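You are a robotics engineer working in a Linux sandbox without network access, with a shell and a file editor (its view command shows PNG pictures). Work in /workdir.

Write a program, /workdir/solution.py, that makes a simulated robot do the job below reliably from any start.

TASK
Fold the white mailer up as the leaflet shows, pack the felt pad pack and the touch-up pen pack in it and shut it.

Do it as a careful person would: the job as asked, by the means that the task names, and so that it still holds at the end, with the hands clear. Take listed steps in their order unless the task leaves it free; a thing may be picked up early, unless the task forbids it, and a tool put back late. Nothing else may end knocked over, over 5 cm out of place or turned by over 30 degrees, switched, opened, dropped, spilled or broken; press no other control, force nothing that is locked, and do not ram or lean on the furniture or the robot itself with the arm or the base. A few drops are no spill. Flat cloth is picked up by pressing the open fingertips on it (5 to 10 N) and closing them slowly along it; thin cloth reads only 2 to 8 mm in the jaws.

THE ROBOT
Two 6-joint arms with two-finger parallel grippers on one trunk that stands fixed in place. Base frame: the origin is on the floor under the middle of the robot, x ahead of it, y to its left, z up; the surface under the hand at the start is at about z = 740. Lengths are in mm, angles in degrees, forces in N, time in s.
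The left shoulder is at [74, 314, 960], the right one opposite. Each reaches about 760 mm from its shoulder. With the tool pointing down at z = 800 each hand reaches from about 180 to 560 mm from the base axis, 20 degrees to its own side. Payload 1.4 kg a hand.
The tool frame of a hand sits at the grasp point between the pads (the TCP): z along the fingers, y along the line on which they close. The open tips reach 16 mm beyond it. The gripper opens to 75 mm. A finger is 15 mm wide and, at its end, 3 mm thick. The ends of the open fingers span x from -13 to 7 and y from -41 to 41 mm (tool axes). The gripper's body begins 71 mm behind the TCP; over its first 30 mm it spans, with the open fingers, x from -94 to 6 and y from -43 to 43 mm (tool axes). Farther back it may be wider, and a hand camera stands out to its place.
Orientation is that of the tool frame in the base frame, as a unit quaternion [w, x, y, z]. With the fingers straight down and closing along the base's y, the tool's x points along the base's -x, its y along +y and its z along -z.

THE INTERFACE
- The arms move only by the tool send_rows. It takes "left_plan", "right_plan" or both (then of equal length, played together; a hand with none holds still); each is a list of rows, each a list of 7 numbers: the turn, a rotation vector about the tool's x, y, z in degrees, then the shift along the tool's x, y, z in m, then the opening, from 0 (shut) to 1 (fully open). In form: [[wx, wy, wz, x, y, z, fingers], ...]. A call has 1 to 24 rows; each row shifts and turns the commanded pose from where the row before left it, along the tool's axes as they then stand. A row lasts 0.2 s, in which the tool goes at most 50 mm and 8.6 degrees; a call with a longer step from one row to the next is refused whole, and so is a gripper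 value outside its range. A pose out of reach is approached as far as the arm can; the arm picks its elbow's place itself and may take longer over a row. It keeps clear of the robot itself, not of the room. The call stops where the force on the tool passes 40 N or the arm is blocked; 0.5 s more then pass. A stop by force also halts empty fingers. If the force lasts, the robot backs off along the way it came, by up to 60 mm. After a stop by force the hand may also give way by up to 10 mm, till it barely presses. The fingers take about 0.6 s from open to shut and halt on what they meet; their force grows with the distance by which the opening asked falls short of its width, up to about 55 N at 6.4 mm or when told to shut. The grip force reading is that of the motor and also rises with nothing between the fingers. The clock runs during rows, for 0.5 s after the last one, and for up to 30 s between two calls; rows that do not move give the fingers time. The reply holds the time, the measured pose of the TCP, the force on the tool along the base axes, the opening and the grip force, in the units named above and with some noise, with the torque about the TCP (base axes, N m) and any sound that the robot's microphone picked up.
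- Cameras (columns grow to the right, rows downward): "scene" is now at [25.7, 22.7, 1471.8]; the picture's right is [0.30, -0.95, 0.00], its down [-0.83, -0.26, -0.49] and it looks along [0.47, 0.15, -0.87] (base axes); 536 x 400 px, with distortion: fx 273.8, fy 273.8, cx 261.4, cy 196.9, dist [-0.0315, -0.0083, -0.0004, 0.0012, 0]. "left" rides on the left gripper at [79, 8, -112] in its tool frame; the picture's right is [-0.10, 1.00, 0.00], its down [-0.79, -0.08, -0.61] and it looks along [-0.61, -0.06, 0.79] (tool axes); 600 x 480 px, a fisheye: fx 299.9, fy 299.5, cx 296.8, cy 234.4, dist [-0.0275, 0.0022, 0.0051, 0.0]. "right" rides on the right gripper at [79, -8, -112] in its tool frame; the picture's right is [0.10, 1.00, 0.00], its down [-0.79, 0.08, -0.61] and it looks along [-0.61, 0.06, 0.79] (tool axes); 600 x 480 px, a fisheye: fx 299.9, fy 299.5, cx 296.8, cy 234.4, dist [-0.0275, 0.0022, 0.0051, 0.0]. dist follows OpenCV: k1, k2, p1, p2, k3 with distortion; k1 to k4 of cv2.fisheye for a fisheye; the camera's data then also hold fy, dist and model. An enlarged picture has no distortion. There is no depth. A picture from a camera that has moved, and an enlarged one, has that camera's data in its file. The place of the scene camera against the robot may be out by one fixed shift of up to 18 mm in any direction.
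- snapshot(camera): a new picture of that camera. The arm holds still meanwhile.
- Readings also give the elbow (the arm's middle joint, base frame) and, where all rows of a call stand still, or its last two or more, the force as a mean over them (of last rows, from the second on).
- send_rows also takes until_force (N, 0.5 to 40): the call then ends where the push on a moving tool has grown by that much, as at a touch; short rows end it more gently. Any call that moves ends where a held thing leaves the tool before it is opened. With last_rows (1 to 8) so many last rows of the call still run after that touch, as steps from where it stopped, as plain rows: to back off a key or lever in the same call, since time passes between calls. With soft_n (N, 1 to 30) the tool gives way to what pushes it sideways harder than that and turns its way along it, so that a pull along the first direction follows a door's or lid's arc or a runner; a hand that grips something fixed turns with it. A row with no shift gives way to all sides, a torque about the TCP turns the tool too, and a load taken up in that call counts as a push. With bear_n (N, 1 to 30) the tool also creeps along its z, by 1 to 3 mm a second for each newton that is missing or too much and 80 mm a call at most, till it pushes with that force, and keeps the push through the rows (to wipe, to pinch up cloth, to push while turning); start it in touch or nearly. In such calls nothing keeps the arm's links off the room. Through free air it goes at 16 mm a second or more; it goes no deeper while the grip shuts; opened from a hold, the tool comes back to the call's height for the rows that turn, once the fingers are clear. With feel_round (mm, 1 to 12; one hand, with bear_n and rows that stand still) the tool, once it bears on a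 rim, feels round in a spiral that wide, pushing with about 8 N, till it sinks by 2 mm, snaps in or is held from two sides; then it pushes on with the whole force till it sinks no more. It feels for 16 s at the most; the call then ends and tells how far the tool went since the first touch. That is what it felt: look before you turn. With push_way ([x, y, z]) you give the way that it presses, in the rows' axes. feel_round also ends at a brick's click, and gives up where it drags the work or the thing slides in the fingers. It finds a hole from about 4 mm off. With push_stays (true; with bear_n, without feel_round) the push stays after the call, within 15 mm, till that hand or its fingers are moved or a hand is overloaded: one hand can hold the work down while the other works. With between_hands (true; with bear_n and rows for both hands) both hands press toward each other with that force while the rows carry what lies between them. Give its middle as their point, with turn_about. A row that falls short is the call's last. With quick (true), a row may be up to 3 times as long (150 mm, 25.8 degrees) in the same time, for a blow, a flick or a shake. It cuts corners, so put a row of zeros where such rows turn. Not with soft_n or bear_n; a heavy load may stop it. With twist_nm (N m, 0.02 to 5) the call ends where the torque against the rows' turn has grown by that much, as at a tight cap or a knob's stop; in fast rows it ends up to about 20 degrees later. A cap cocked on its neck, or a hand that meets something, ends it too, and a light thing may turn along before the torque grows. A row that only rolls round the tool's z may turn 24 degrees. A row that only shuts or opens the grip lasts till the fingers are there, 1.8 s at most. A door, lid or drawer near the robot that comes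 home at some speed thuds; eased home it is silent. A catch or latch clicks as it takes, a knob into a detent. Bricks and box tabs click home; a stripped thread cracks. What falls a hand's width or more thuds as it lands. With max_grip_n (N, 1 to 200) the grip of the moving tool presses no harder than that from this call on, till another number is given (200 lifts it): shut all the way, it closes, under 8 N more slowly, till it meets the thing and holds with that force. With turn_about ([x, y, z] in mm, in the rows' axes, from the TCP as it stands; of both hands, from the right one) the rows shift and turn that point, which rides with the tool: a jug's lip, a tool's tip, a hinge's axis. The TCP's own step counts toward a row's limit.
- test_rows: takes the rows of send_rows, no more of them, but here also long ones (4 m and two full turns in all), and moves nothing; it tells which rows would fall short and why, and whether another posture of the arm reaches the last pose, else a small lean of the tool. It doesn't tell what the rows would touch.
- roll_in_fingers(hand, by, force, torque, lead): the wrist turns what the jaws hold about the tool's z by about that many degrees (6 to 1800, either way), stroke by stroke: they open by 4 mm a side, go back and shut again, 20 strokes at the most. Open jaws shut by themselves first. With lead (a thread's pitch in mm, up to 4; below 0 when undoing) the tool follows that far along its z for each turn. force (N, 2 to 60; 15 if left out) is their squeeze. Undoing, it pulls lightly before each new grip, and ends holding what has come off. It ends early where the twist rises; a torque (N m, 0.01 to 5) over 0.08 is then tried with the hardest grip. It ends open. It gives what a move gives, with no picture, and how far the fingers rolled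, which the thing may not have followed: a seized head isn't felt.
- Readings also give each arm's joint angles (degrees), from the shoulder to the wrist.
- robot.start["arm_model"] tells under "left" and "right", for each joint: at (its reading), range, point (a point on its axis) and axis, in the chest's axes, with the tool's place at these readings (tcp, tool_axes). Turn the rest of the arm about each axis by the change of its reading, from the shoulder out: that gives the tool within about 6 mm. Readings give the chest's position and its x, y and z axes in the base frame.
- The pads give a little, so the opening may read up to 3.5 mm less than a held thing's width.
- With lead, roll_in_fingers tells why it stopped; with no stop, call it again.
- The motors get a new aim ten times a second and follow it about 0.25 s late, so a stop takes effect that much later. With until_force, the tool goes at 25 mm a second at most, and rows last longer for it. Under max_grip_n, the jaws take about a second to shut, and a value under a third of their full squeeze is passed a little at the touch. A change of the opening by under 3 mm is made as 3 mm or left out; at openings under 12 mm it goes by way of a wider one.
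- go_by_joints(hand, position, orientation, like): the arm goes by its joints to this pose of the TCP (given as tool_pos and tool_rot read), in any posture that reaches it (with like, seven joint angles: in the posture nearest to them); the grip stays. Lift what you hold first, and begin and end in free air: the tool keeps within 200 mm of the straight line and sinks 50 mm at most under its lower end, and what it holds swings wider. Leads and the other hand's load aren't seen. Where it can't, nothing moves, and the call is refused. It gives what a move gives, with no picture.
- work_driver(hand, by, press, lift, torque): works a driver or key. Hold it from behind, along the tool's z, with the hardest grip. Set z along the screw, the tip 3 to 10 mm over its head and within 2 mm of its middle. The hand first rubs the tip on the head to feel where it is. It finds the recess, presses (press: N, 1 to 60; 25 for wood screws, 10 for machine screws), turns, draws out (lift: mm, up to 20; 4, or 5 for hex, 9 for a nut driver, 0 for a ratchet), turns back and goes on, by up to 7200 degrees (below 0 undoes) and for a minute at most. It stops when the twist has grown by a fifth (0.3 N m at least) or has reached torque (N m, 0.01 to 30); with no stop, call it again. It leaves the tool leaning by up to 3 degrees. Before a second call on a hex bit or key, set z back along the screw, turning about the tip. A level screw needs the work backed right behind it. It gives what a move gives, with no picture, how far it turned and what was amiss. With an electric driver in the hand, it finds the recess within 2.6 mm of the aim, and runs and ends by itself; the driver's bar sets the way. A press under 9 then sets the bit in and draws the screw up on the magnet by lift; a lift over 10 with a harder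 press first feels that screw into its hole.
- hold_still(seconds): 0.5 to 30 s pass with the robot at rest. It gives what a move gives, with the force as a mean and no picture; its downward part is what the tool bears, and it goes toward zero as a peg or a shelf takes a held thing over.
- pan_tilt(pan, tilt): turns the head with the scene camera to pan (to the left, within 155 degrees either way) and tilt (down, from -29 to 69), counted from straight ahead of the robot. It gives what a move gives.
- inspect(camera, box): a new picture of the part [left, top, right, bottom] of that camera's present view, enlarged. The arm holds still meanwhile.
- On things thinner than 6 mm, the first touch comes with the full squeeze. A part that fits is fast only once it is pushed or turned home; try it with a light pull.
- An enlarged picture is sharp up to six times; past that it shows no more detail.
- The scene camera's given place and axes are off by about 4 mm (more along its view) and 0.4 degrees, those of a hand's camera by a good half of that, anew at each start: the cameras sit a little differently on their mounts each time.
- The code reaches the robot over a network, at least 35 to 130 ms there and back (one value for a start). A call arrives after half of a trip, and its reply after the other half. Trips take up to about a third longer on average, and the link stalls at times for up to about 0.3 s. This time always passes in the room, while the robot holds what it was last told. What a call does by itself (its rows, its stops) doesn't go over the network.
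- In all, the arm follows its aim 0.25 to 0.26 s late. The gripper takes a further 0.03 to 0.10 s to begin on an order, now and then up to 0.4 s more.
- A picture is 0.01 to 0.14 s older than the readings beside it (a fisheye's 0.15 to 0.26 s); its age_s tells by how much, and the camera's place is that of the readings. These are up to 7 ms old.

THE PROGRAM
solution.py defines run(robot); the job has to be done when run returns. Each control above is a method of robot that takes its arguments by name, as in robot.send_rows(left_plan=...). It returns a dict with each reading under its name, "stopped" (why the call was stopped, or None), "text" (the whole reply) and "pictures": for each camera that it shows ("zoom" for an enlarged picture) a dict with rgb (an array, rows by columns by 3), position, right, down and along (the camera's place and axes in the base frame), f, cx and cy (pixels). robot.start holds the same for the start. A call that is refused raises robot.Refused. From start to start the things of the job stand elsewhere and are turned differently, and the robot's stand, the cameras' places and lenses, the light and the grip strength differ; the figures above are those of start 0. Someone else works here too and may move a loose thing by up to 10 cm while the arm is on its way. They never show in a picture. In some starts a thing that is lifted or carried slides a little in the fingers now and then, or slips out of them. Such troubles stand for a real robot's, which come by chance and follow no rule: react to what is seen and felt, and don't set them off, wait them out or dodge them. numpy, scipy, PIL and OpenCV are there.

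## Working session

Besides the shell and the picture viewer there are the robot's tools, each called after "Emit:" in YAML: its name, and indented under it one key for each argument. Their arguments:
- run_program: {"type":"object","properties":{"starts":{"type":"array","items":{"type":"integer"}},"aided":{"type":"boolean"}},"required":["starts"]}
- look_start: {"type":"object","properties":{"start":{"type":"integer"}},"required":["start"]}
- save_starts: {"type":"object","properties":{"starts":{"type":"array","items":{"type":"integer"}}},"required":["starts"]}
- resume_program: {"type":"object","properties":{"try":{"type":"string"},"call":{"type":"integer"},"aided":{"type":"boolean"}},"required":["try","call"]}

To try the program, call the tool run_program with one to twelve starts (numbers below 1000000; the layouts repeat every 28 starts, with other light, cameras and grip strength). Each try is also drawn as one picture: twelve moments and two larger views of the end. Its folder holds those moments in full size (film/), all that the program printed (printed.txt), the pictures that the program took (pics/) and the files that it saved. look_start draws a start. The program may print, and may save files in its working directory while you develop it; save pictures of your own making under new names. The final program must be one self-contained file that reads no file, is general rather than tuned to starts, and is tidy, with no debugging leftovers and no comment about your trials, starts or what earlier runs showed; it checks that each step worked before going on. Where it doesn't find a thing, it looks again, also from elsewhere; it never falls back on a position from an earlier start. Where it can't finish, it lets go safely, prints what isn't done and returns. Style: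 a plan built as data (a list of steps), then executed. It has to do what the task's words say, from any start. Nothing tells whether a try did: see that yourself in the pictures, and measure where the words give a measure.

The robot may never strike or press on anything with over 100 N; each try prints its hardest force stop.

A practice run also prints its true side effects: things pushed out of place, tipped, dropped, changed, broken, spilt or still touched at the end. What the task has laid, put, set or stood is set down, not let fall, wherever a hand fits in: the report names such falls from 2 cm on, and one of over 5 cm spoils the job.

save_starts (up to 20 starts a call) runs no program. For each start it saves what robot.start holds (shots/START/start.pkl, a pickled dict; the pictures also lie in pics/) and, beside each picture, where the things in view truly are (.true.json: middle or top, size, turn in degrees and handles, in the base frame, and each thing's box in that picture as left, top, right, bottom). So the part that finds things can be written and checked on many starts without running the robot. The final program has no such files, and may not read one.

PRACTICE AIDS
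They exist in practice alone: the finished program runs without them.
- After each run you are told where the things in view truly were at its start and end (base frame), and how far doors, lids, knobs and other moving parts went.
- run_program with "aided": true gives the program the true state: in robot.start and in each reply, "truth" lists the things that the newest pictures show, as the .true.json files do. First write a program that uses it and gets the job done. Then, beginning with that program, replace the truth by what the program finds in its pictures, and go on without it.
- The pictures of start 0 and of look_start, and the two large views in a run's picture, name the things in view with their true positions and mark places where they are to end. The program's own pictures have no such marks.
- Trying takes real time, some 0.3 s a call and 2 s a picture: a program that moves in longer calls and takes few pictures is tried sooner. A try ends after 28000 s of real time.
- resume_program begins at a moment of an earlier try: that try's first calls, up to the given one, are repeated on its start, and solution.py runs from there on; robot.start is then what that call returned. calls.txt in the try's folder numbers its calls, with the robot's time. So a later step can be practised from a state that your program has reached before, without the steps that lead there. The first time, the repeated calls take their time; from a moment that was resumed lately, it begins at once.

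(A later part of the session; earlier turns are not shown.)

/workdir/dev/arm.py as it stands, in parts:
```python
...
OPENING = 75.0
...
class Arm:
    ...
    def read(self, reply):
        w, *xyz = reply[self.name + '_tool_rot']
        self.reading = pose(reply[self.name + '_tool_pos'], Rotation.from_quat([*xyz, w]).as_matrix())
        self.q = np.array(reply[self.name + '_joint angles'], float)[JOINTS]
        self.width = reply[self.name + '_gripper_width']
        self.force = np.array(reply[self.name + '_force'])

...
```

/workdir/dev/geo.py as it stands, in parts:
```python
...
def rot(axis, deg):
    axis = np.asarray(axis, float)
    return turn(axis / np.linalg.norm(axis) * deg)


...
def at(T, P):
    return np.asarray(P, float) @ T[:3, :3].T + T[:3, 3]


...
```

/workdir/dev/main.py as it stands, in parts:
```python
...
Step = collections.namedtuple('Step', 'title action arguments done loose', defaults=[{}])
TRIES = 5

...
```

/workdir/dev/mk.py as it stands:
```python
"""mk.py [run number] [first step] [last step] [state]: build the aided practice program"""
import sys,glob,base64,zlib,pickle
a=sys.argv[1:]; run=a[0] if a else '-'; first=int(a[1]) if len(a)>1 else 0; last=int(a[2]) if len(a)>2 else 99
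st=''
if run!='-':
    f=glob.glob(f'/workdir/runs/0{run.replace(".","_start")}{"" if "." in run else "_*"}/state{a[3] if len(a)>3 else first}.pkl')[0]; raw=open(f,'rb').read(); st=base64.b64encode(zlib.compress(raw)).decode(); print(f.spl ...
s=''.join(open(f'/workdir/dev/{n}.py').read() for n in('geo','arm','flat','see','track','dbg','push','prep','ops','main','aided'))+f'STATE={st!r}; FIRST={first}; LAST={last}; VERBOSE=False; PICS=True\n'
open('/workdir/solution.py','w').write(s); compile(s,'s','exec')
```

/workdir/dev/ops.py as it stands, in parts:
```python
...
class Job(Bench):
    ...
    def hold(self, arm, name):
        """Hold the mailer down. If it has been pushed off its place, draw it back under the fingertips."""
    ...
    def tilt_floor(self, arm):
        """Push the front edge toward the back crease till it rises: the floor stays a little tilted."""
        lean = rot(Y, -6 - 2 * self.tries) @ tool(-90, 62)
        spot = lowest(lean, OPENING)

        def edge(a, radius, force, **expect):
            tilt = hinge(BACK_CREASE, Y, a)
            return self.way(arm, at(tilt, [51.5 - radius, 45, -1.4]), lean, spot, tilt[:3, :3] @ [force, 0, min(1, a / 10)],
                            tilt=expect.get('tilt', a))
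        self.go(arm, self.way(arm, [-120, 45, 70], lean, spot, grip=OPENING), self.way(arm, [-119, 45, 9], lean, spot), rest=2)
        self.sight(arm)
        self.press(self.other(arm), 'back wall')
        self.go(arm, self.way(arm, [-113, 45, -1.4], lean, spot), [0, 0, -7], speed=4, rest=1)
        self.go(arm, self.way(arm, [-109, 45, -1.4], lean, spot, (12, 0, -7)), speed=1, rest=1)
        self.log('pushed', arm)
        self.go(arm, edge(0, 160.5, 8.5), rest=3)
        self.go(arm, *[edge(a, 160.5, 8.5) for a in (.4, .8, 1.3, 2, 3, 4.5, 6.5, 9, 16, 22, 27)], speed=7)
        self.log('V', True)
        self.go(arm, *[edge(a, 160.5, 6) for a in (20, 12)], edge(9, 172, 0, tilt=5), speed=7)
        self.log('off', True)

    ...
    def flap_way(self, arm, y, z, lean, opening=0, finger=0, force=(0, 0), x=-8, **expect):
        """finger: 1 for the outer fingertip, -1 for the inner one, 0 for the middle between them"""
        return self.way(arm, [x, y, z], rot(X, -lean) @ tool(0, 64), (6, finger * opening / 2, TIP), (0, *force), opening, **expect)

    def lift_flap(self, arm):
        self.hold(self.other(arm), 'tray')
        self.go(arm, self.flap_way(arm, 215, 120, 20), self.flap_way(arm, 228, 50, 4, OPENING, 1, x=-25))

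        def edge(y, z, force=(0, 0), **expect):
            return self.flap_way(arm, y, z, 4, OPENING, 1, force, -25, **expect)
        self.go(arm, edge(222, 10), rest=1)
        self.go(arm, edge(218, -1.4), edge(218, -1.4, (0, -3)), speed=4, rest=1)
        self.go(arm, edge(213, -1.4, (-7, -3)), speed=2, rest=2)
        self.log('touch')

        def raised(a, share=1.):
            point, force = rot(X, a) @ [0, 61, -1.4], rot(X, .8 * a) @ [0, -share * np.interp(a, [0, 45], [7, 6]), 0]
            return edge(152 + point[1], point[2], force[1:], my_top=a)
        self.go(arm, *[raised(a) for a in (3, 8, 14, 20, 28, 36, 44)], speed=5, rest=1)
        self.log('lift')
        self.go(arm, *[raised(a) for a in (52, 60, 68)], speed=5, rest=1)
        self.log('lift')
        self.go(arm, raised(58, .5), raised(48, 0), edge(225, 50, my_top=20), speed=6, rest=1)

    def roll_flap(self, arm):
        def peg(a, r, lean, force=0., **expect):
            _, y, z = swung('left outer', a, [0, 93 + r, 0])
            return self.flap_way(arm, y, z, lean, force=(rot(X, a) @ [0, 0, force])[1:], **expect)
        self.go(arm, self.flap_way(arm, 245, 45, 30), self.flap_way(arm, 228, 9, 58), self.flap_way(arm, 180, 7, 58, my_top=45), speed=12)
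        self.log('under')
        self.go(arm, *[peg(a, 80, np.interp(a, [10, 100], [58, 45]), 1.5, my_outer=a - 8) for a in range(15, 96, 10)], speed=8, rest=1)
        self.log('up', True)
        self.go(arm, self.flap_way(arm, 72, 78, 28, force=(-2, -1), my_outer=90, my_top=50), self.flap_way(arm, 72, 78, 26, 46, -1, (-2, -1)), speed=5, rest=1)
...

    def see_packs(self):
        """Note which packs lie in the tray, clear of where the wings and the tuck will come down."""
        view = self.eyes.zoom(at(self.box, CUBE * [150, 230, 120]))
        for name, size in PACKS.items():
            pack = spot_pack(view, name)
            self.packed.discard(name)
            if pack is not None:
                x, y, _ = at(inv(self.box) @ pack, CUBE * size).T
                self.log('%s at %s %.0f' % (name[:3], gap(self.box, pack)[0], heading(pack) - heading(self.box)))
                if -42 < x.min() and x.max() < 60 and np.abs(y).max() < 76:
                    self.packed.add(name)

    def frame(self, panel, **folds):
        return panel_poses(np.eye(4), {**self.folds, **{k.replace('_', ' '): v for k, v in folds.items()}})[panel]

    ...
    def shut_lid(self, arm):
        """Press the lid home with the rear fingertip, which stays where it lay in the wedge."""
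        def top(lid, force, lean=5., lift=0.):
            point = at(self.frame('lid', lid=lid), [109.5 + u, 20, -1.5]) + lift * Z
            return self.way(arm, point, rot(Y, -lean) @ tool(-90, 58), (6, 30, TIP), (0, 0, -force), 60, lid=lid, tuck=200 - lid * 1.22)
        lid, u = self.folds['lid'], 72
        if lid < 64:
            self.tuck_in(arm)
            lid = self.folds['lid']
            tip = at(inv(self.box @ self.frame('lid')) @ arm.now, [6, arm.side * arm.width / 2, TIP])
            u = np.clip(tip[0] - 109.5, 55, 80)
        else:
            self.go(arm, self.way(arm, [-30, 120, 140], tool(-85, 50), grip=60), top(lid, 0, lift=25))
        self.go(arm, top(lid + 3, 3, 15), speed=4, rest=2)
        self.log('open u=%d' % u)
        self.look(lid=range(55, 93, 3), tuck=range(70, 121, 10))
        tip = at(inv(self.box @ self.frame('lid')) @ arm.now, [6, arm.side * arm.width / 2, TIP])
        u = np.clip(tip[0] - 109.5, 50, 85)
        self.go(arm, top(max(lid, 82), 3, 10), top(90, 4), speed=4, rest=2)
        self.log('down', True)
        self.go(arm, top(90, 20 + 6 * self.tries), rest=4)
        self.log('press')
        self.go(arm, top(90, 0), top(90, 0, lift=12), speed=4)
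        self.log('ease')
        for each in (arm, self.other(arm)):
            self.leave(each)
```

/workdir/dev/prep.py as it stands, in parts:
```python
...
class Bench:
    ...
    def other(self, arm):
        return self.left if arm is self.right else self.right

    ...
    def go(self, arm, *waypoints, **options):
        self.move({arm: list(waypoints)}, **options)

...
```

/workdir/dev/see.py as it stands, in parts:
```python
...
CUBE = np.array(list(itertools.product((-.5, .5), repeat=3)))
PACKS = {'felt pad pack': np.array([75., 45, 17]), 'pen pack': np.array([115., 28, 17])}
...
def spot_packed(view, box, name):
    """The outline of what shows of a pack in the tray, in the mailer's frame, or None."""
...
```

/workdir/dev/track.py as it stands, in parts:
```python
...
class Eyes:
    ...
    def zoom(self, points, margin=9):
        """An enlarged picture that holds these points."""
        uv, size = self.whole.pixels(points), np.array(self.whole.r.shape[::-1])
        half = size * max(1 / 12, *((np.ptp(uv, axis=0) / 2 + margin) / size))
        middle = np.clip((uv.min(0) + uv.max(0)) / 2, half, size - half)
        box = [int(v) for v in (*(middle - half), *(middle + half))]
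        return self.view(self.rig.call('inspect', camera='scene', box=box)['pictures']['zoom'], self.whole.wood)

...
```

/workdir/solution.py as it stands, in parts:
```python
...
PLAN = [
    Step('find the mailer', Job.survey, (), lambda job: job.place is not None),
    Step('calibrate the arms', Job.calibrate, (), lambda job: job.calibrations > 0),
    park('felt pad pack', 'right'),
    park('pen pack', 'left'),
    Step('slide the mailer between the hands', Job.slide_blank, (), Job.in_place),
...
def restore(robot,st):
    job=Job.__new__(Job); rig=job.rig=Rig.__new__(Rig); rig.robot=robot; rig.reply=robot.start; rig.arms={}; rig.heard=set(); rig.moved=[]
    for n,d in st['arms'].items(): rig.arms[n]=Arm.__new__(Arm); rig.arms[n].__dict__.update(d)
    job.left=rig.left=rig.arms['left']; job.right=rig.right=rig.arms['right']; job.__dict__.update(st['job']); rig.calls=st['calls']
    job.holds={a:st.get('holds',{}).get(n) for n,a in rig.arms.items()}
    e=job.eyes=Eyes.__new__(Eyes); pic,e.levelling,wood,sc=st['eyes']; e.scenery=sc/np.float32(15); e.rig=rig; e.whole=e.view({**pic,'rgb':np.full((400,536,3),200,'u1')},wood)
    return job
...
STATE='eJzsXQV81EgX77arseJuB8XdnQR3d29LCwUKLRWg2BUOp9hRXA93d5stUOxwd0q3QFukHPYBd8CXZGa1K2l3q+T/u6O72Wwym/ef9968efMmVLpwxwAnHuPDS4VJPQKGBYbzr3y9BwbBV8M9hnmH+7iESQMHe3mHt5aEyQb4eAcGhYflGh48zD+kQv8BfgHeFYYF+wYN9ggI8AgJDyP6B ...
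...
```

```bash
cd /workdir/dev; cat push.py
```

```text
# ---------------------------------------------------------------- pushing the flat blank about
HAND = np.array([(x, y, z) for y in (-1, 1) for x, y, z in ((0, 41 * y, 16), (-30, 62 * y, -56), (-94, 50 * y, -60),
                                                            (105, 22 * y, -112), (-44, 30 * y, -195))])
# Places on the cut edges with room for a fingertip, and the way in which it pushes there.
RIMS = np.array([[(x, s * y), (u, s * v)] for s in (1, -1) for x, y, u, v in (
    (47.5, 185, -1, 0), (-47.5, 185, 1, 0), (30, 213, 0, -1), (-25, 213, 0, -1), (-77, 136.6, 0, -1),
    (77, 136.6, 0, -1), (-109.4, 72, 1, 0), (-109.4, 30, 1, 0), (169, 130.3, 0, -1), (193, 106, -.94, -.33),
    (144, 124, .55, -.83), (228, 77, 0, -1), (259.8, 35, -1, 0))]) @ np.eye(2, 3)
HUB, GYRATION = np.array([38., 0, 0]), 130.  # the middle of the blank's weight, and how far that spreads


def tips_at(point, R, spot=END):
    return pose(point - R @ spot, R)


def raised(T, height):
    return pose([0, 0, height]) @ T


def off_leaflet(leaflet, points):
    """The least distance of these points from the leaflet, which leans back from its near left corner."""
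    x, y, z = np.moveaxis(np.asarray(points), -1, 0)
    ahead, beside = leaflet[0] + .5 * (z - TABLE) - x, y - leaflet[1]
    return np.where((ahead > 0) & (beside > 0), np.hypot(ahead, beside), np.maximum(ahead, beside)).min(-1)


def twist_between(A, B):
    """The slide (mm) and turn (mm at the radius of gyration) of the blank's hub from pose A to pose B."""
    T = inv(A @ pose(HUB)) @ B @ pose(HUB)
    return np.array([*T[:2, 3], np.radians(heading(T)) * GYRATION])


def push_misfits(twist):
    """For each two places on the edge, how far pushes there fall short of moving the blank this way."""
    cones = [[(*f[:2], np.cross(point - HUB, f)[2] / GYRATION) for f in push + np.cross([[0, 0, -.5], [0, 0, .5]], push)]
             for point, push in RIMS]
    misfit = np.ones((len(RIMS),) * 2)
    for i, j in itertools.combinations(range(len(RIMS)), 2):
        line = unit(RIMS[j, 0] - RIMS[i, 0])
        if min(line @ RIMS[i, 1], -line @ RIMS[j, 1]) < .65:  # else the two fingers would jam the card
            misfit[i, j] = misfit[j, i] = nnls(np.r_[np.array(cones[i] + cones[j]).T, .06 * np.eye(4)],
                                               np.r_[unit(twist), 0, 0, 0, 0])[1]
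    return misfit


class Pusher:
    """Plans strokes in which a flat-lying fingertip of each hand pushes the blank by its edges."""
    STEP, STEPS = 8., 20

    def __init__(self, arms, edge, leaflet, packs):
        self.arms, self.edge, self.leaflet, self.packs = arms, edge, leaflet, packs
        twists = [unit(t) * self.STEP for t in itertools.product((-1, 0, 1), (-1, 0, 1), (-2, -1, 0, 1, 2))
                  if any(t) and (any(t[:2]) or abs(t[2]) < 2)]
        self.routes = np.array([self.route(twist, self.STEPS) for twist in twists])
        self.misfits = np.array([push_misfits(twist) for twist in twists])
        self.turns = {arm: [tool(-azimuth * arm.side, 38, -90 * arm.side) for azimuth in (40, 60, 80, 100)] for arm in arms}
        self.charts = {arm: [self.chart(arm, R) for R in self.turns[arm]] for arm in arms}

    def route(self, twist, n):
        """The blank's poses, from the one that it has, after each of n steps by this twist."""
        step = pose(HUB) @ on_table(*twist[:2], np.degrees(twist[2] / GYRATION), 0) @ pose(-HUB)
        return np.array([np.linalg.matrix_power(step, min(k, n)) for k in range(self.STEPS + 1)])

    def chart(self, arm, R):
        """Where on the table, in cells of 5 mm, the fingertip can lie in this orientation."""
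        tips = np.stack(np.broadcast_arrays(*np.ogrid[0:900:5, -600:600:5], TABLE), -1)
        hand = tips[..., None, :] + (HAND - END) @ R.T
        x, y, _ = np.moveaxis(tips + R @ [-44, 0, -182] - arm.points[0], -1, 0)
        reach, swing = np.hypot(x, y), arm.side * wrap(np.degrees(np.arctan2(R[1, 2], R[0, 2]) - np.arctan2(y, x)))
        return ((reach > 250) & (reach < np.interp(swing, [-120, -60, -20], [455, 530, 555])) & (swing > -120) & (swing < 25)
                & (tips[..., 0] > self.edge + 8) & (hand[..., 0].min(-1) > 168) & (off_leaflet(self.leaflet, hand) > 20))

    def room(self, blanks):
        """How far the blank in these poses is from the leaflet, the packs, the robot and the table's edge."""
        outline = np.einsum('...ij,nj->...ni', blanks[..., :3, :3], EDGE_POINT[::6]) + blanks[..., None, :3, 3]
        packs = [(np.abs(at(inv(T), outline)[..., :2]) - PACKS[name][:2] / 2).max(-1).min(-1) for name, T in self.packs.items()]
        return np.min([off_leaflet(self.leaflet, outline), *packs, outline[..., 0].min(-1) - 110,
                       (blanks @ [*HUB, 1])[..., 0] - self.edge - 60], axis=0)

    def tips(self, routes, R):
        """Where the fingertip is when it touches each place on the edge, led by where it is first set down."""
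        points, ways = (np.einsum('...ij,nj->...ni', routes[..., :3, :3], RIMS[:, k]) for k in (0, 1))
        ahead = ways @ unit(R[:, 2] * (X + Y))
        tips = points + routes[..., None, :3, 3] + Z - ways * (6 * np.abs(ways @ R[:, 0]) + .5 * ahead)[..., None]
        return np.concatenate([(tips - 12 * ways)[:, :1], tips], 1), np.concatenate([ahead[:, :1], ahead], 1) > -.2

    def strokes(self, blank, goal, enough):
        """For each way to move the blank: its poses, how well it is pushed, and each hand's orientation and places."""
        routes, misfits, twist = blank @ self.routes, self.misfits, twist_between(blank, goal)
        n = int(np.linalg.norm(twist) / self.STEP) + 1
        if n <= self.STEPS and abs(twist[2]) < GYRATION:
            twist = np.r_[(rot(Z, -np.degrees(twist[2] / GYRATION) * (n - 1) / n / 2) @ (twist * (X + Y)))[:2], twist[2]]
            routes, misfits = np.r_[routes, [blank @ self.route(twist / n, n)]], np.r_[misfits, [push_misfits(twist)]]
        hands, m = [], np.arange(len(routes))[:, None]
        for arm in self.arms:
            tips, free = map(np.array, zip(*(self.tips(routes, R) for R in self.turns[arm])))
            cells = np.clip(((tips[..., :2] + [0, 600]) / 5).round().astype(int), 0, [179, 239])
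            free &= [chart[cell[..., 0], cell[..., 1]] for chart, cell in zip(self.charts[arm], cells)]
            turn_ = free.cumprod(2).sum(2).argmax(0)
            pick = turn_, m, slice(None), np.arange(len(RIMS))
            hands.append((turn_, tips[pick], free[pick]))
        (_, left, left_free), (_, right, right_free) = hands
        free = left_free[:, :, None] & right_free[:, None] & (left[:, :, None, :, 1] > right[:, None, :, :, 1] + 50)
        free[..., 1:] &= (self.room(routes) > enough)[:, None, None]
        steps = (np.logical_and.accumulate(free, -1).sum(-1) - 2) * (misfits < .25)
        for k, score in enumerate(steps * (1 - misfits) ** 3):
            pair = np.unravel_index(score.argmax(), score.shape)
            if steps[k][pair] > 0:
                yield routes[k, :steps[k][pair] + 1], misfits[k][pair], {
                    arm: (self.turns[arm][turn_[k, i]], tips[k, i]) for arm, (turn_, tips, _), i in zip(self.arms, hands, pair)}

    def plan(self, blank, goal):
        """Each hand's poses for the first of the fewest strokes that lead the blank to the goal."""
        def left_over(T):
            return np.linalg.norm(twist_between(T, goal))
        enough = min(25, self.room(blank) - 2, self.room(goal) - 2)
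        queue, seen, best = [(0, 0, 0, blank, None)], set(), (np.inf, None)
        count = itertools.count(1)
        while queue and len(seen) < 150 and best[0] > 3:
            _, _, cost, T, first = heapq.heappop(queue)
            cell = tuple(np.round(twist_between(goal, T) / 20))
            if first:
                best = min(best, (left_over(T), first), key=lambda option: option[0])
            if cell in seen or best[0] <= 3:
                continue
            seen.add(cell)
            for route, misfit, hands in self.strokes(T, goal, enough):
                for n in {len(route) - 1, 1 + int(np.argmin([left_over(end) for end in route[1:]]))}:
                    stroke = first or {arm: [tips_at(tip, R) for tip in tips[:n + 2]] for arm, (R, tips) in hands.items()}
                    spent, rest = cost + 1 + 3 * misfit + n / 40, left_over(route[n])
                    heapq.heappush(queue, (spent + (rest > 3) + rest / 40, next(count), spent, route[n], stroke))
        if best[1] is None:
            raise Trouble('the mailer lies out of reach')
        return best[1]
```

```bash
cd /workdir/dev; python - <<'E'
s=open('ops.py').read()
a=s.index("    def lift_flap"); b=s.index("    def roll_flap")
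s=s[:a]+'''    def lift_flap(self, arm):
        """Push a side flap's edge toward its creases and carry it up, so that it stays off the table."""
        def edge(y, z, force=(0, 0), **expect):
            return self.flap_way(arm, y, z, 6, OPENING, 1, force, -25, **expect)

        def bent(a, force=9.5):
            _, y, z = rot(X, a) @ [0, 61, -1.4]
            return edge(152 + y, z, (rot(X, .85 * a) @ [0, -force, 0])[1:], my_top=a)
        self.hold(self.other(arm), 'tray')
        self.go(arm, self.flap_way(arm, 215, 120, 20), edge(228, 50))
        self.go(arm, edge(222, 10), rest=1)
        self.go(arm, edge(218, -1.4), edge(218, -1.4, (0, -4)), speed=4, rest=1)
        self.go(arm, edge(213, -1.4, (-9.5, -4)), speed=2, rest=2)
        self.log('touch', arm)
        self.go(arm, edge(213, -1.4, (-9.5, -1)), rest=2)
        self.go(arm, *map(bent, (0, 1, 2, 3.5, 5.5, 8, 12, 20, 28, 36, 44, 52, 60, 68, 74)), speed=5, rest=1)
        self.log('lift', arm)
        self.go(arm, bent(60, 3), bent(48, 0), edge(225, 50, my_top=20), speed=6, rest=1)

'''+s[b:]
a=s.index("    def see_packs"); b=s.index("    def frame")
s=s[:a]+'''    def see_packs(self):
        """Note which packs lie in the tray."""
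        view = self.eyes.zoom(at(self.box, CUBE * [150, 230, 120]))
        outlines = {name: spot_packed(view, self.box, name) for name in PACKS}
        self.packed = {name: outline for name, outline in outlines.items() if outline is not None}
        self.log(' '.join(f'{name[:3]} {P.min(0)}..{P.max(0)}' for name, P in self.packed.items()))

'''+s[b:]
open('ops.py','w').write(s)
E
sed -i 's/^TRIES = 5/TRIES = 6/' main.py; python mk.py 83.3 19
```

```text
083_start3 call 612
```

Emit:
resume_program:
  try: "083_start3"
  call: 612
  aided: true

```text
start 3: the program ran to its end; ended at 1433 s after 181 calls; force stops 0; side effects: none; picture: runs/086_start3/film.png
truly, at the start (base frame, mm): white mailer middle [491.0, -15.0, 741.0], turned -90.0 degrees; felt pad pack middle [324.0, -464.0, 748.0], turned 105.0 degrees; white mailer inside top [495.0, -15.0, 743.0], turned -90.0 degrees; touch-up pen pack middle [476.0, 286.0, 748.0], turned -143.0 degrees; white mailer left front ear middle [413.0, 98.0, 741.0], turned to -0.0 degrees (shut 90.0, open 0.0); white mailer right front ear middle [411.0, -127.0, 741.0], turned to -0.0 degrees (shut 90.0, open 0.0); white mailer right inner wall middle [490.0, -201.0, 741.0], turned to -0.0 degrees (shut 90.0, open 0.0); white mailer right wall top middle [490.0, -170.0, 741.0], turned to -0.0 degrees (shut 90.0, open 0.0); white mailer front wall middle [411.0, -15.0, 741.0], turned to 0.0 degrees (shut 90.0, open 0.0); white mailer right outer wall middle [490.0, -138.0, 741.0], turned to -0.0 degrees (shut 90.0, open 0.0); white mailer left outer wall middle [492.0, 107.0, 741.0], turned to -0.0 degrees (shut 90.0, open 0.0); white mailer left wall top middle [492.0, 140.0, 741.0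], turned to -0.0 degrees (shut 90.0, open 0.0); white mailer left inner wall middle [492.0, 171.0, 741.0], turned to -0.0 degrees (shut 90.0, open 0.0); white mailer right back ear middle [569.0, -128.0, 741.0], turned to 0.0 degrees (shut 90.0, open 0.0); white mailer left back ear middle [571.0, 97.0, 741.0], turned to 0.0 degrees (shut 90.0, open 0.0); white mailer back wall middle [572.0, -16.0, 741.0], turned to -0.0 degrees (shut 90.0, open 0.0)
truly, at the end (base frame, mm): white mailer middle [418.0, 42.0, 741.0], turned -78.0 degrees; touch-up pen pack middle [404.0, 40.0, 751.0], turned 100.0 degrees; white mailer left wall top middle [400.0, 131.0, 800.0], turned to 87.8 degrees (shut 90.0, open 0.0); white mailer left front ear middle [371.0, 125.0, 769.0], turned to 89.4 degrees (shut 90.0, open 0.0); white mailer right wall top middle [436.0, -46.0, 800.0], turned to 82.1 degrees (shut 90.0, open 0.0); white mailer left outer wall middle [399.0, 134.0, 771.0], turned to 89.5 degrees (shut 90.0, open 0.0); white mailer left inner wall middle [401.0, 127.0, 772.0], turned to 91.4 degrees (shut 90.0, open 0.0); white mailer left lid wing middle [403.0, 123.0, 776.0], turned to 90.6 degrees (shut 90.0, open 0.0); white mailer right outer wall middle [437.0, -49.0, 771.0], turned to 89.6 degrees (shut 90.0, open 0.0); white mailer right inner wall middle [435.0, -42.0, 772.0], turned to 97.1 degrees (shut 90.0, open 0.0); white mailer right lid wing middle [435.0, -35.0, 776.0], turned to 96.8 degrees (shut 90.0, open 0.0); white mailer lid middle [418.0, 42.0, 797.0], turned to 91.4 degrees (shut 90.0, open 0.0); white mailer front wall middle [367.0, 32.0, 770.0], turned to 89.3 degrees (shut 90.0, open 0.0); white mailer tuck flap middle [370.0, 32.0,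 769.0], turned to 88.2 degrees (shut 90.0, open 0.0); white mailer back wall middle [468.0, 52.0, 771.0], turned to 91.2 degrees (shut 90.0, open 0.0); mailer leaflet middle [653.0, -446.0, 873.0], turned -88.0 degrees
truly, parts that move: white mailer left front ear turns from 90 (shut) to 0 (open) degrees: -0 at the start, -23.4 to 171.3 on the way, 89.4 at the end; white mailer right front ear turns from 90 (shut) to 0 (open) degrees: -0 at the start, -23.4 to 171.9 on the way, 89.4 at the end; white mailer right inner wall turns from 90 (shut) to 0 (open) degrees: -0 at the start, -1.6 to 110 on the way, 97.1 at the end; white mailer right wall top turns from 90 (shut) to 0 (open) degrees: -0 at the start, -0.4 to 97.7 on the way, 82.1 at the end; white mailer front wall turns from 90 (shut) to 0 (open) degrees: 0 at the start, 0 to 144.7 on the way, 89.3 at the end; white mailer right outer wall turns from 90 (shut) to 0 (open) degrees: -0 at the start, -0 to 90.7 on the way, 89.6 at the end; white mailer left outer wall turns from 90 (shut) to 0 (open) degrees: -0 at the start, -0 to 90.5 on the way, 89.5 at the end; white mailer left wall top turns from 90 (shut) to 0 (open) degrees: -0 at the start, -0.5 to 98.2 on the way, 87.8 at the end
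again 19
again 19
again 26
end call 793 looks off: 0 back=91 front=89 lid=91 rfe=89 ro=90 lbe=89 lw=91 rbe=89 rw=97 rt=82 tuck=88 lo=90 ri=97 li=91 lfe=89 lt=88
```

```bash
cd /workdir/runs; cut -c1-130 086_start3/log.txt | grep -vE " (under|up|open|over|down|pinch|rock|pull|push):"
```

```text
== lift the left flap try 0 (19) call 612
  617 held: back=88 front=88 lbe=92 lfe=96 rbe=89 rfe=89 ri=97 ro=90 rt=82 @443,25,741 y4 t0 | r[ -6 -26  -3]w0
  618 look [444.1  17.3] 3.9 q0.98 front=89 back=89 rw=-3 li=2
  622 touch tips [-29.8 208.6  -1. ] [-30.5 134.3   9.5] F[-2.  7.  1.]:  | l[-25 172   7]w75
  624 lift tips [-37.1 166.1  55.1] [-37.6  92.   66.6] F[ 0. -0.  0.]:  | l[-32 129  63]w75
  626 look [444.3  17.1] 3.9 q0.92 front=89 back=89 rw=-3 lt=-3 lo=2
== lift the left flap try 1 (19) call 626
  630 touch tips [-31.3 208.3  -1.3] [-31.9 134.1   9.5] F[-2.  7. -0.]:  | l[-26 172   7]w75
  632 lift tips [-35.8 166.6  54.9] [-36.5  92.6  66.6] F[-1.  1.  0.]: lt=4 | l[-31 130  63]w75
  634 look [444.1  17. ] 3.9 q0.92 front=89 back=89 rw=-3 li=2
== lift the left flap try 2 (19) call 634
  638 touch tips [-31.5 208.5  -2.2] [-31.8 134.3   8.8] F[0. 6. 2.]: li=-2 | l[-26 172   6]w75
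  640 lift tips [-33.6 172.4  56.6] [-34.   98.   66.1] F[0. 2. 2.]: li=13 lo=11 lt=43 | l[-28 135  64]w75
  642 look [444.2  17.1] 4.0 q0.93 front=89 back=89 rw=-3 lt=18
== roll the left flap over try 0 (20) call 642
    654 {'heard': 'click'} None
  660 look [443.8  16.6] 4.5 q0.93 lw=3 rw=-3 lo=90 lt=81 li=98
== pack the felt pad pack try 0 (21) call 660
  felt pad pack [ 330.6 -471.3] 105
  669 seen [-3.7 -0.9  1.5]: li=91 lt=88 | r[-150 -457   75]w75
  671 gripped:  | r[-153 -460    4]w44
  674 in:  | r[ 17 -43  37]w44
  676 set: @442,26,742 | r[ 21 -44  14]w44
  679 shove: @444,26,741 y5 | r[ 22 -24  15]w39
  682 look [445.2  18. ] 4.9 q0.94 rw=-2
  683 fel [  5. -64.]..[49.  9.]:  | r[ -29 -216  118]w39
== pack the pen pack try 0 (22) call 683
  pen pack [410.  423.6] 38
  688 seen [-1.6  1.4  0. ]:  | l[-22 397  76]w75
  690 gripped:  | l[-22 398   4]w27
  694 in:  | l[-18  22  43]w27
  696 set:  | l[-15  23  21]w27
  701 look [443.1  18.4] 5.3 q0.93 rw=-2
  702 fel [  4. -64.]..[49.  9.] pen [-28. -54.]..[ 1. 59.]: @442,26,741 | l[-27 220 123]w35
== fold the tuck in try 0 (23) call 702
  705 hold: back=90 @438,27,742 | l[50 66 90]w2
  706 look [440.1  19.2] 5.4 q0.89 
  719 tuck: lid=2 tuck=163 @438,28,744 t3 | r[ 42 -16 119]w0
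  721 look [442.1  20.2] 5.5 q0.87 tuck=88
== fold the right wing in try 0 (24) call 721
  731 wing: rw=165 tuck=72 @442,28,743 y7 t2 | r[ 48 -45  95]w0
  732 back: rw=97 @441,29,742 y6 t1 | r[ 22 -95  97]w0
  734 look [444.   20.6] 6.4 q0.92 rw=97 tuck=75
== fold the left wing in try 0 (25) call 734
  737 look [442.6  20.4] 5.7 q0.93 tuck=75
  739 hold: front=90 @444,29,742 t0 | r[-48 -49  48]w3
  740 look [445.9  21.1] 5.6 q0.94 tuck=75
  750 wing: back=88 lw=155 lid=-4 @445,28,741 y5 | l[ 46  51 110]w0
  751 back: back=89 lw=91 @445,28,742 | l[ 18 100 103]w0
  753 look [446.1  20.9] 5.3 q0.92 lw=91 lid=-3 tuck=75
== shut the lid try 0 (26) call 753
  756 wedge: tuck=107 @445,28,741 | l[ 37  22 153]w42
  757 lid 19: back=91 lid=14 tuck=113 @445,28,742 | l[  9  22 141]w39
  760 look [446.1  20.1] 5.5 q0.84 lid=16 tuck=106
  761 lid 41: lid=28 tuck=119 @442,27,741 y6 | l[ -9  21 122]w36
  762 look [443.2  18.6] 6.1 q0.80 lid=30 tuck=119
  763 lid 55: lid=46 tuck=120 @440,26,741 | l[-21  20 105]w31
  764 look [441.2  17.7] 6.4 q0.85 lid=49 tuck=121
  765 lid 73: lid=65 tuck=114 @441,26,741 y7 | l[-28  19  83]w32
  766 look [441.9  16.4] 6.8 q0.92 lid=67 tuck=113
  767 open u=70: lid=59 rfe=90 tuck=106 @434,26,741 y8 | l[-40  20  85]w61
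  768 look [435.8  17.1] 8.2 q0.89 lid=63 tuck=106
  771 press: front=89 lid=91 rfe=89 tuck=88 @424,38,741 y11 | l[-49  31  55]w60
  772 ease: lid=71 tuck=103 @425,36,741 | l[-42  20  78]w60
  779 look [426.2  27.5] 10.9 q0.89 lid=76 tuck=101
== shut the lid try 1 (26) call 779
  781 open u=72: lid=75 tuck=101 | l[-52  22  73]w60
  782 look [426.3  26.5] 10.9 q0.88 lid=81 tuck=106
  785 press: lid=92 tuck=88 @418,42,741 y12 | l[-62  36  53]w60
  786 ease: lid=91 | l[-54  20  78]w60
  793 look [419.4  33.9] 11.6 q0.88 lid=95 tuck=85
```

```bash
cd /workdir/dev; cat > /tmp/x.py <<'E'
def lift_test(self, arm, name, down=4, F=9.5, step=False, lean=6, low=0, x=-25):
        def edge(y, z, force=(0, 0), **expect):
            return self.flap_way(arm, y, z, lean, OPENING, 1, force, x, **expect)
        def bent(a, force=F):
            _, y, z = rot(X, a) @ [0, 61, -1.4]
            return edge(152 + y, z, (rot(X, .85 * a) @ [0, -force, -low])[1:], my_top=a)
        self.go(arm, edge(228, 50))
        self.go(arm, edge(222, 10), rest=1)
        self.go(arm, edge(218, -1.4), edge(218, -1.4, (0, -down)), speed=4, rest=1)
        self.log(name+' land', arm)
        self.go(arm, edge(213, -1.4, (-F, -down)), speed=2, rest=2)
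        self.log('touch', arm)
        self.go(arm, edge(213, -1.4, (-F, -1)), rest=2)
        if step:
            for a in (0,1,2,4,8,12): self.go(arm, bent(a), speed=5); self.log('a%d'%a, arm)
        else: self.go(arm, *map(bent, (0, 1, 2, 3.5, 5.5, 8, 12)), speed=5, rest=1); self.log('up',arm)
        self.log('x',True)
        self.go(arm, bent(2,2), edge(225,5), speed=6, rest=1)
def run(robot):
    global JOB,AIDED
    AIDED=True; JOB=job=restore(robot,pickle.loads(zlib.decompress(base64.b64decode(STATE)))); job.step=19; job.loose=PLAN[19].loose; L=job.left
    job.hold(job.right,'tray'); job.go(L, job.flap_way(L, 215, 120, 20))
    lift_test(job,L,'step',step=True)
    for k in range(2):
        lift_test(job,L,'plain'); lift_test(job,L,'down8',down=8); lift_test(job,L,'lean14',lean=14); lift_test(job,L,'x0',x=5)
E
python mk.py 83.3 19; sed -i 's/VERBOSE=False/VERBOSE=True/' ../solution.py; cat /tmp/x.py >> ../solution.py
```

```text
083_start3 call 612
```

Emit:
resume_program:
  try: "083_start3"
  call: 612
  aided: true

```text
start 3: the program ran to its end; ended at 1181 s after 140 calls; force stops 0; side effects: ck box is still touched; picture: runs/087_start3/film.png
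truly, at the start (base frame, mm): white mailer middle [491.0, -15.0, 741.0], turned -90.0 degrees; felt pad pack middle [324.0, -464.0, 748.0], turned 105.0 degrees; white mailer inside top [495.0, -15.0, 743.0], turned -90.0 degrees; touch-up pen pack middle [476.0, 286.0, 748.0], turned -143.0 degrees; white mailer left front ear middle [413.0, 98.0, 741.0], turned to -0.0 degrees (shut 90.0, open 0.0); white mailer right front ear middle [411.0, -127.0, 741.0], turned to -0.0 degrees (shut 90.0, open 0.0); white mailer right inner wall middle [490.0, -201.0, 741.0], turned to -0.0 degrees (shut 90.0, open 0.0); white mailer right wall top middle [490.0, -170.0, 741.0], turned to -0.0 degrees (shut 90.0, open 0.0); white mailer front wall middle [411.0, -15.0, 741.0], turned to 0.0 degrees (shut 90.0, open 0.0); white mailer right outer wall middle [490.0, -138.0, 741.0], turned to -0.0 degrees (shut 90.0, open 0.0); white mailer left outer wall middle [492.0, 107.0, 741.0], turned to -0.0 degrees (shut 90.0, open 0.0); white mailer left wall top middle [492.0, 140.0, 741.0], turned to -0.0 degrees (shut 90.0, open 0.0); white mailer left inner wall middle [492.0, 171.0, 741.0], turned to -0.0 degrees (shut 90.0, open 0.0); white mailer right back ear middle [569.0, -128.0, 741.0], turned to 0.0 degrees (shut 90.0, open 0.0); white mailer left back ear middle [571.0, 97.0, 741.0], turned to 0.0 degrees (shut 90.0, open 0.0); white mailer back wall middle [572.0, -16.0, 741.0], turned to -0.0 degrees (shut 90.0, open 0.0)
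truly, at the end (base frame, mm): white mailer middle [443.0, 23.0, 741.0], turned -86.0 degrees; white mailer inside top [447.0, 23.0, 743.0], turned -86.0 degrees; touch-up pen pack middle [407.0, 432.0, 748.0], turned -142.0 degrees; white mailer left inner wall middle [431.0, 209.0, 744.0], turned to 1.3 degrees (shut 90.0, open 0.0); white mailer left wall top middle [433.0, 177.0, 742.0], turned to 1.3 degrees (shut 90.0, open 0.0); white mailer right inner wall middle [448.0, -64.0, 772.0], turned to 97.1 degrees (shut 90.0, open 0.0); white mailer front wall middle [391.0, 19.0, 770.0], turned to 88.6 degrees (shut 90.0, open 0.0); white mailer right outer wall middle [449.0, -71.0, 771.0], turned to 89.5 degrees (shut 90.0, open 0.0); white mailer right front ear middle [419.0, -69.0, 770.0], turned to 89.4 degrees (shut 90.0, open 0.0); white mailer back wall middle [495.0, 26.0, 771.0], turned to 88.5 degrees (shut 90.0, open 0.0); white mailer right back ear middle [478.0, -65.0, 770.0], turned to 89.4 degrees (shut 90.0, open 0.0); white mailer right wall top middle [449.0, -67.0, 800.0], turned to 82.1 degrees (shut 90.0, open 0.0); white mailer left outer wall middle [435.0, 145.0, 742.0], turned to 0.8 degrees (shut 90.0, open 0.0); white mailer left back ear middle [467.0, 113.0, 770.0], turned to 92.1 degrees (shut 90.0, open 0.0); white mailer left front ear middle [408.0, 108.0, 770.0], turned to 95.5 degrees (shut 90.0, open 0.0); white mailer lid middle [498.0, 26.0, 849.0], turned to -0.5 degrees (shut 90.0, open 0.0)
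truly, parts that move: white mailer left front ear turns from 90 (shut) to 0 (open) degrees: -0 at the start, -0 to 95.6 on the way, 95.5 at the end; white mailer right front ear turns from 90 (shut) to 0 (open) degrees: -0 at the start, -0 to 89.4 on the way, 89.4 at the end; white mailer right inner wall turns from 90 (shut) to 0 (open) degrees: -0 at the start, -0 to 97.1 on the way, 97.1 at the end; white mailer right wall top turns from 90 (shut) to 0 (open) degrees: -0 at the start, -0 to 82.1 on the way, 82.1 at the end; white mailer front wall turns from 90 (shut) to 0 (open) degrees: 0 at the start, 0 to 88.6 on the way, 88.6 at the end; white mailer right outer wall turns from 90 (shut) to 0 (open) degrees: -0 at the start, -0 to 89.6 on the way, 89.5 at the end; white mailer left outer wall turns from 90 (shut) to 0 (open) degrees: -0 at the start, -0 to 4.1 on the way, 0.8 at the end; white mailer left wall top turns from 90 (shut) to 0 (open) degrees: -0 at the start, -0 to 4.9 on the way, 1.3 at the end
```

```bash
cd /workdir/dev; cut -c1-130 ../runs/087_start3/log.txt | sed 's/|.*//' | grep -v "x:  $"; python - <<'E'
import glob,cv2,numpy as np
F=sorted(glob.glob('/workdir/runs/087_start3/pics/*_left.png'))
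ims=[cv2.resize(cv2.imread(f)[160:230,340:420],None,fx=2,fy=2,interpolation=cv2.INTER_CUBIC) for f in F]; print(len(ims))
cv2.imwrite('/tmp/m.png',np.vstack([np.hstack(ims[8*k:8*k+8]) for k in range(len(ims)//8)]))
E
```

```text
  617 held: back=88 front=88 lbe=92 lfe=96 ri=97 ro=90 rt=82 @443,25,741 y4 t0 
  618 look [444.1  17. ] 3.9 q0.97 front=89 back=89 rw=-3 lt=-6 li=9
  623 step land tips [-31.9 223.   -1.4] [-32.1 148.5   6.9] F[1. 1. 1.]: rfe=89 
  626 touch tips [-30.3 208.9  -1.1] [-30.9 134.7   9.9] F[-2.  7. -0.]:  
  630 a0 tips [-29.9 208.4  -0.1] [-30.3 134.2  10.5] F[-0.  5. -0.]:  
  633 a1 tips [-29.8 208.8   1.3] [-30.2 134.5  12.1] F[ 1.  4. -0.]:  
  636 a2 tips [-29.8 208.6   1.4] [-30.2 134.4  12. ] F[ 0.  6. -1.]:  
  639 a4 tips [-29.9 208.4   2.8] [-30.3 134.2  13.5] F[-2.  6. -1.]:  
  642 a8 tips [-29.8 207.8   6.8] [-30.1 133.6  17.4] F[-0.  6. -1.]: li=2 lt=3 
  645 a12 tips [-29.8 207.4  12. ] [-29.9 133.1  22.5] F[-0.  6. -1.]: li=5 lt=5 
  651 plain land tips [-30.4 222.9  -1.3] [-30.6 148.4   7.2] F[-1. -0.  1.]:  
  654 touch tips [-31.6 208.   -0.9] [-32.  133.8  10.1] F[-2.  6. -0.]:  
  658 up tips [-31.2 207.1  11.1] [-31.2 132.9  22.1] F[-2.  5. -1.]: li=4 lo=4 
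  664 down8 land tips [-32.8 224.   -2.8] [-32.7 149.5   5.2] F[-0. -2.  8.]:  
  667 touch tips [-34.3 208.6  -2.4] [-35.2 134.4   8.5] F[1. 6. 3.]:  
  671 up tips [-33.5 207.2  10.1] [-33.5 133.   21.2] F[-1.  5. -0.]: lt=4 
  677 lean14 land tips [-32.2 223.8  -1.9] [-31.6 151.2  16.5] F[-1.  0. -1.]:  
  680 touch tips [-32.2 208.2  -0.8] [-32.7 136.2  20. ] F[-3.  6.  1.]:  
  684 up tips [-32.  207.2  12.5] [-31.6 135.1  33.4] F[-1.  4. -1.]:  
  690 x0 land tips [ -2.2 223.   -1.3] [ -2.1 148.6   7.2] F[-0.  0.  1.]: rbe=89 
  693 touch tips [ -3.  210.7  -1.6] [ -2.3 136.4   8.7] F[1. 8. 1.]:  
  697 up tips [ -1.7 208.   11.2] [ -0.5 133.8  21.6] F[ 0.  8. -2.]: li=3 @443,23,741 
  703 plain land tips [-32.1 222.3  -1.9] [-32.5 147.9   6.6] F[-0. -1.  1.]:  
  706 touch tips [-31.4 206.5  -0.4] [-32.  132.3  11.1] F[-0.  6.  0.]:  
  710 up tips [-31.1 205.5  11.4] [-31.  131.4  22.9] F[-2.  6. -1.]: li=4 
  717 down8 land tips [-34.3 225.2  -2.5] [-34.2 150.7   5.2] F[ 0. -1.  2.]:  
  720 touch tips [-35.6 207.   -2.7] [-36.  132.7   7.7] F[-2.  4.  5.]:  
  724 up tips [-34.6 205.3  11.3] [-34.3 131.1  22.8] F[-4.  6. -0.]: lt=5 
  730 lean14 land tips [-32.  224.2  -2.4] [-31.7 151.6  16. ] F[-0.  1.  4.]:  
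  733 touch tips [-32.3 206.8  -1.4] [-32.8 135.   20.5] F[-1.  5.  1.]:  
  737 up tips [-31.8 205.4  11.5] [-31.4 133.7  33.3] F[-2.  5.  1.]: lt=4 
  743 x0 land tips [ -1.4 222.7  -2.5] [ -1.3 148.3   6. ] F[1. 1. 1.]: front=89 
  746 touch tips [ -0.4 208.9  -1.7] [ -0.6 134.6   9. ] F[-2.  7.  0.]:  
  750 up tips [ -0.2 208.1  10.1] [  0.6 133.9  20.8] F[-1.  6. -3.]: li=3 
32
```

View /tmp/m.png

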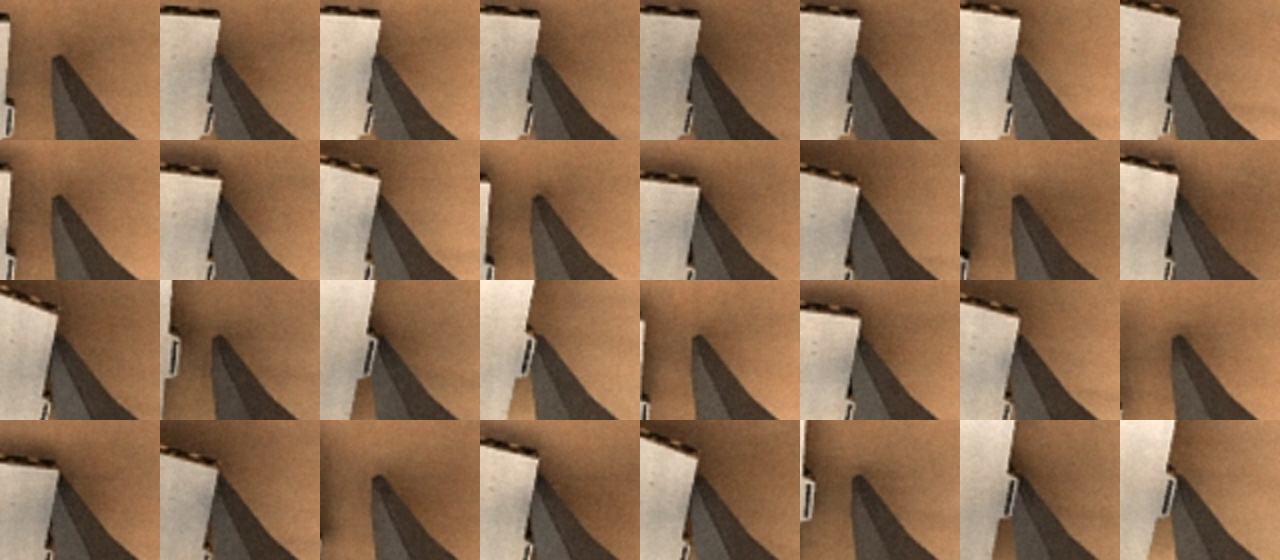

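```bash
cd /workdir/dev; python - <<'E'
s=open('ops.py').read()
s=s.replace("""        self.go(arm, edge(0, 160.5, 8.5), rest=3)
        self.go(arm, *[edge(a, 160.5, 8.5) for a in (.4, .8, 1.3, 2, 3, 4.5, 6.5, 9, 16, 22, 27)], speed=7)
""","""        for a in (0, 1, 2, 4):
            self.go(arm, edge(a, 160.5, 8.5), speed=7, rest=1)
        self.log('edge', arm)
        self.go(arm, *[edge(a, 160.5, 8.5) for a in (6, 10, 16, 22, 27)], speed=7)
""")
s=s.replace("self.flap_way(arm, y, z, 6, OPENING, 1, force, -25, **expect)","self.flap_way(arm, y, z, 6 + 8 * (self.tries % 3), OPENING, 1, force, -25, **expect)")
s=s.replace("edge(218, -1.4, (0, -4)), speed=4, rest=1)\n        self.go(arm, edge(213, -1.4, (-9.5, -4)), speed=2, rest=2)","edge(218, -1.4, (0, -6)), speed=4, rest=2)\n        self.go(arm, edge(213, -1.4, (-10, -6)), speed=2, rest=3)")
s=s.replace("""        self.go(arm, *map(bent, (0, 1, 2, 3.5, 5.5, 8, 12, 20, 28, 36, 44, 52, 60, 68, 74)), speed=5, rest=1)
""","""        for a in (0, 2, 4, 8, 12):
            self.go(arm, bent(a), speed=5, rest=1)
        self.log('edge', arm)
        self.go(arm, *map(bent, (16, 22, 28, 36, 44, 52, 60, 68, 74)), speed=5, rest=1)
""")
s=s.replace("top(90, 20 + 6 * self.tries)","top(90, min(26 + 4 * self.tries, 36))")
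open('ops.py','w').write(s)
E
python mk.py
```

```text
(no output)
```

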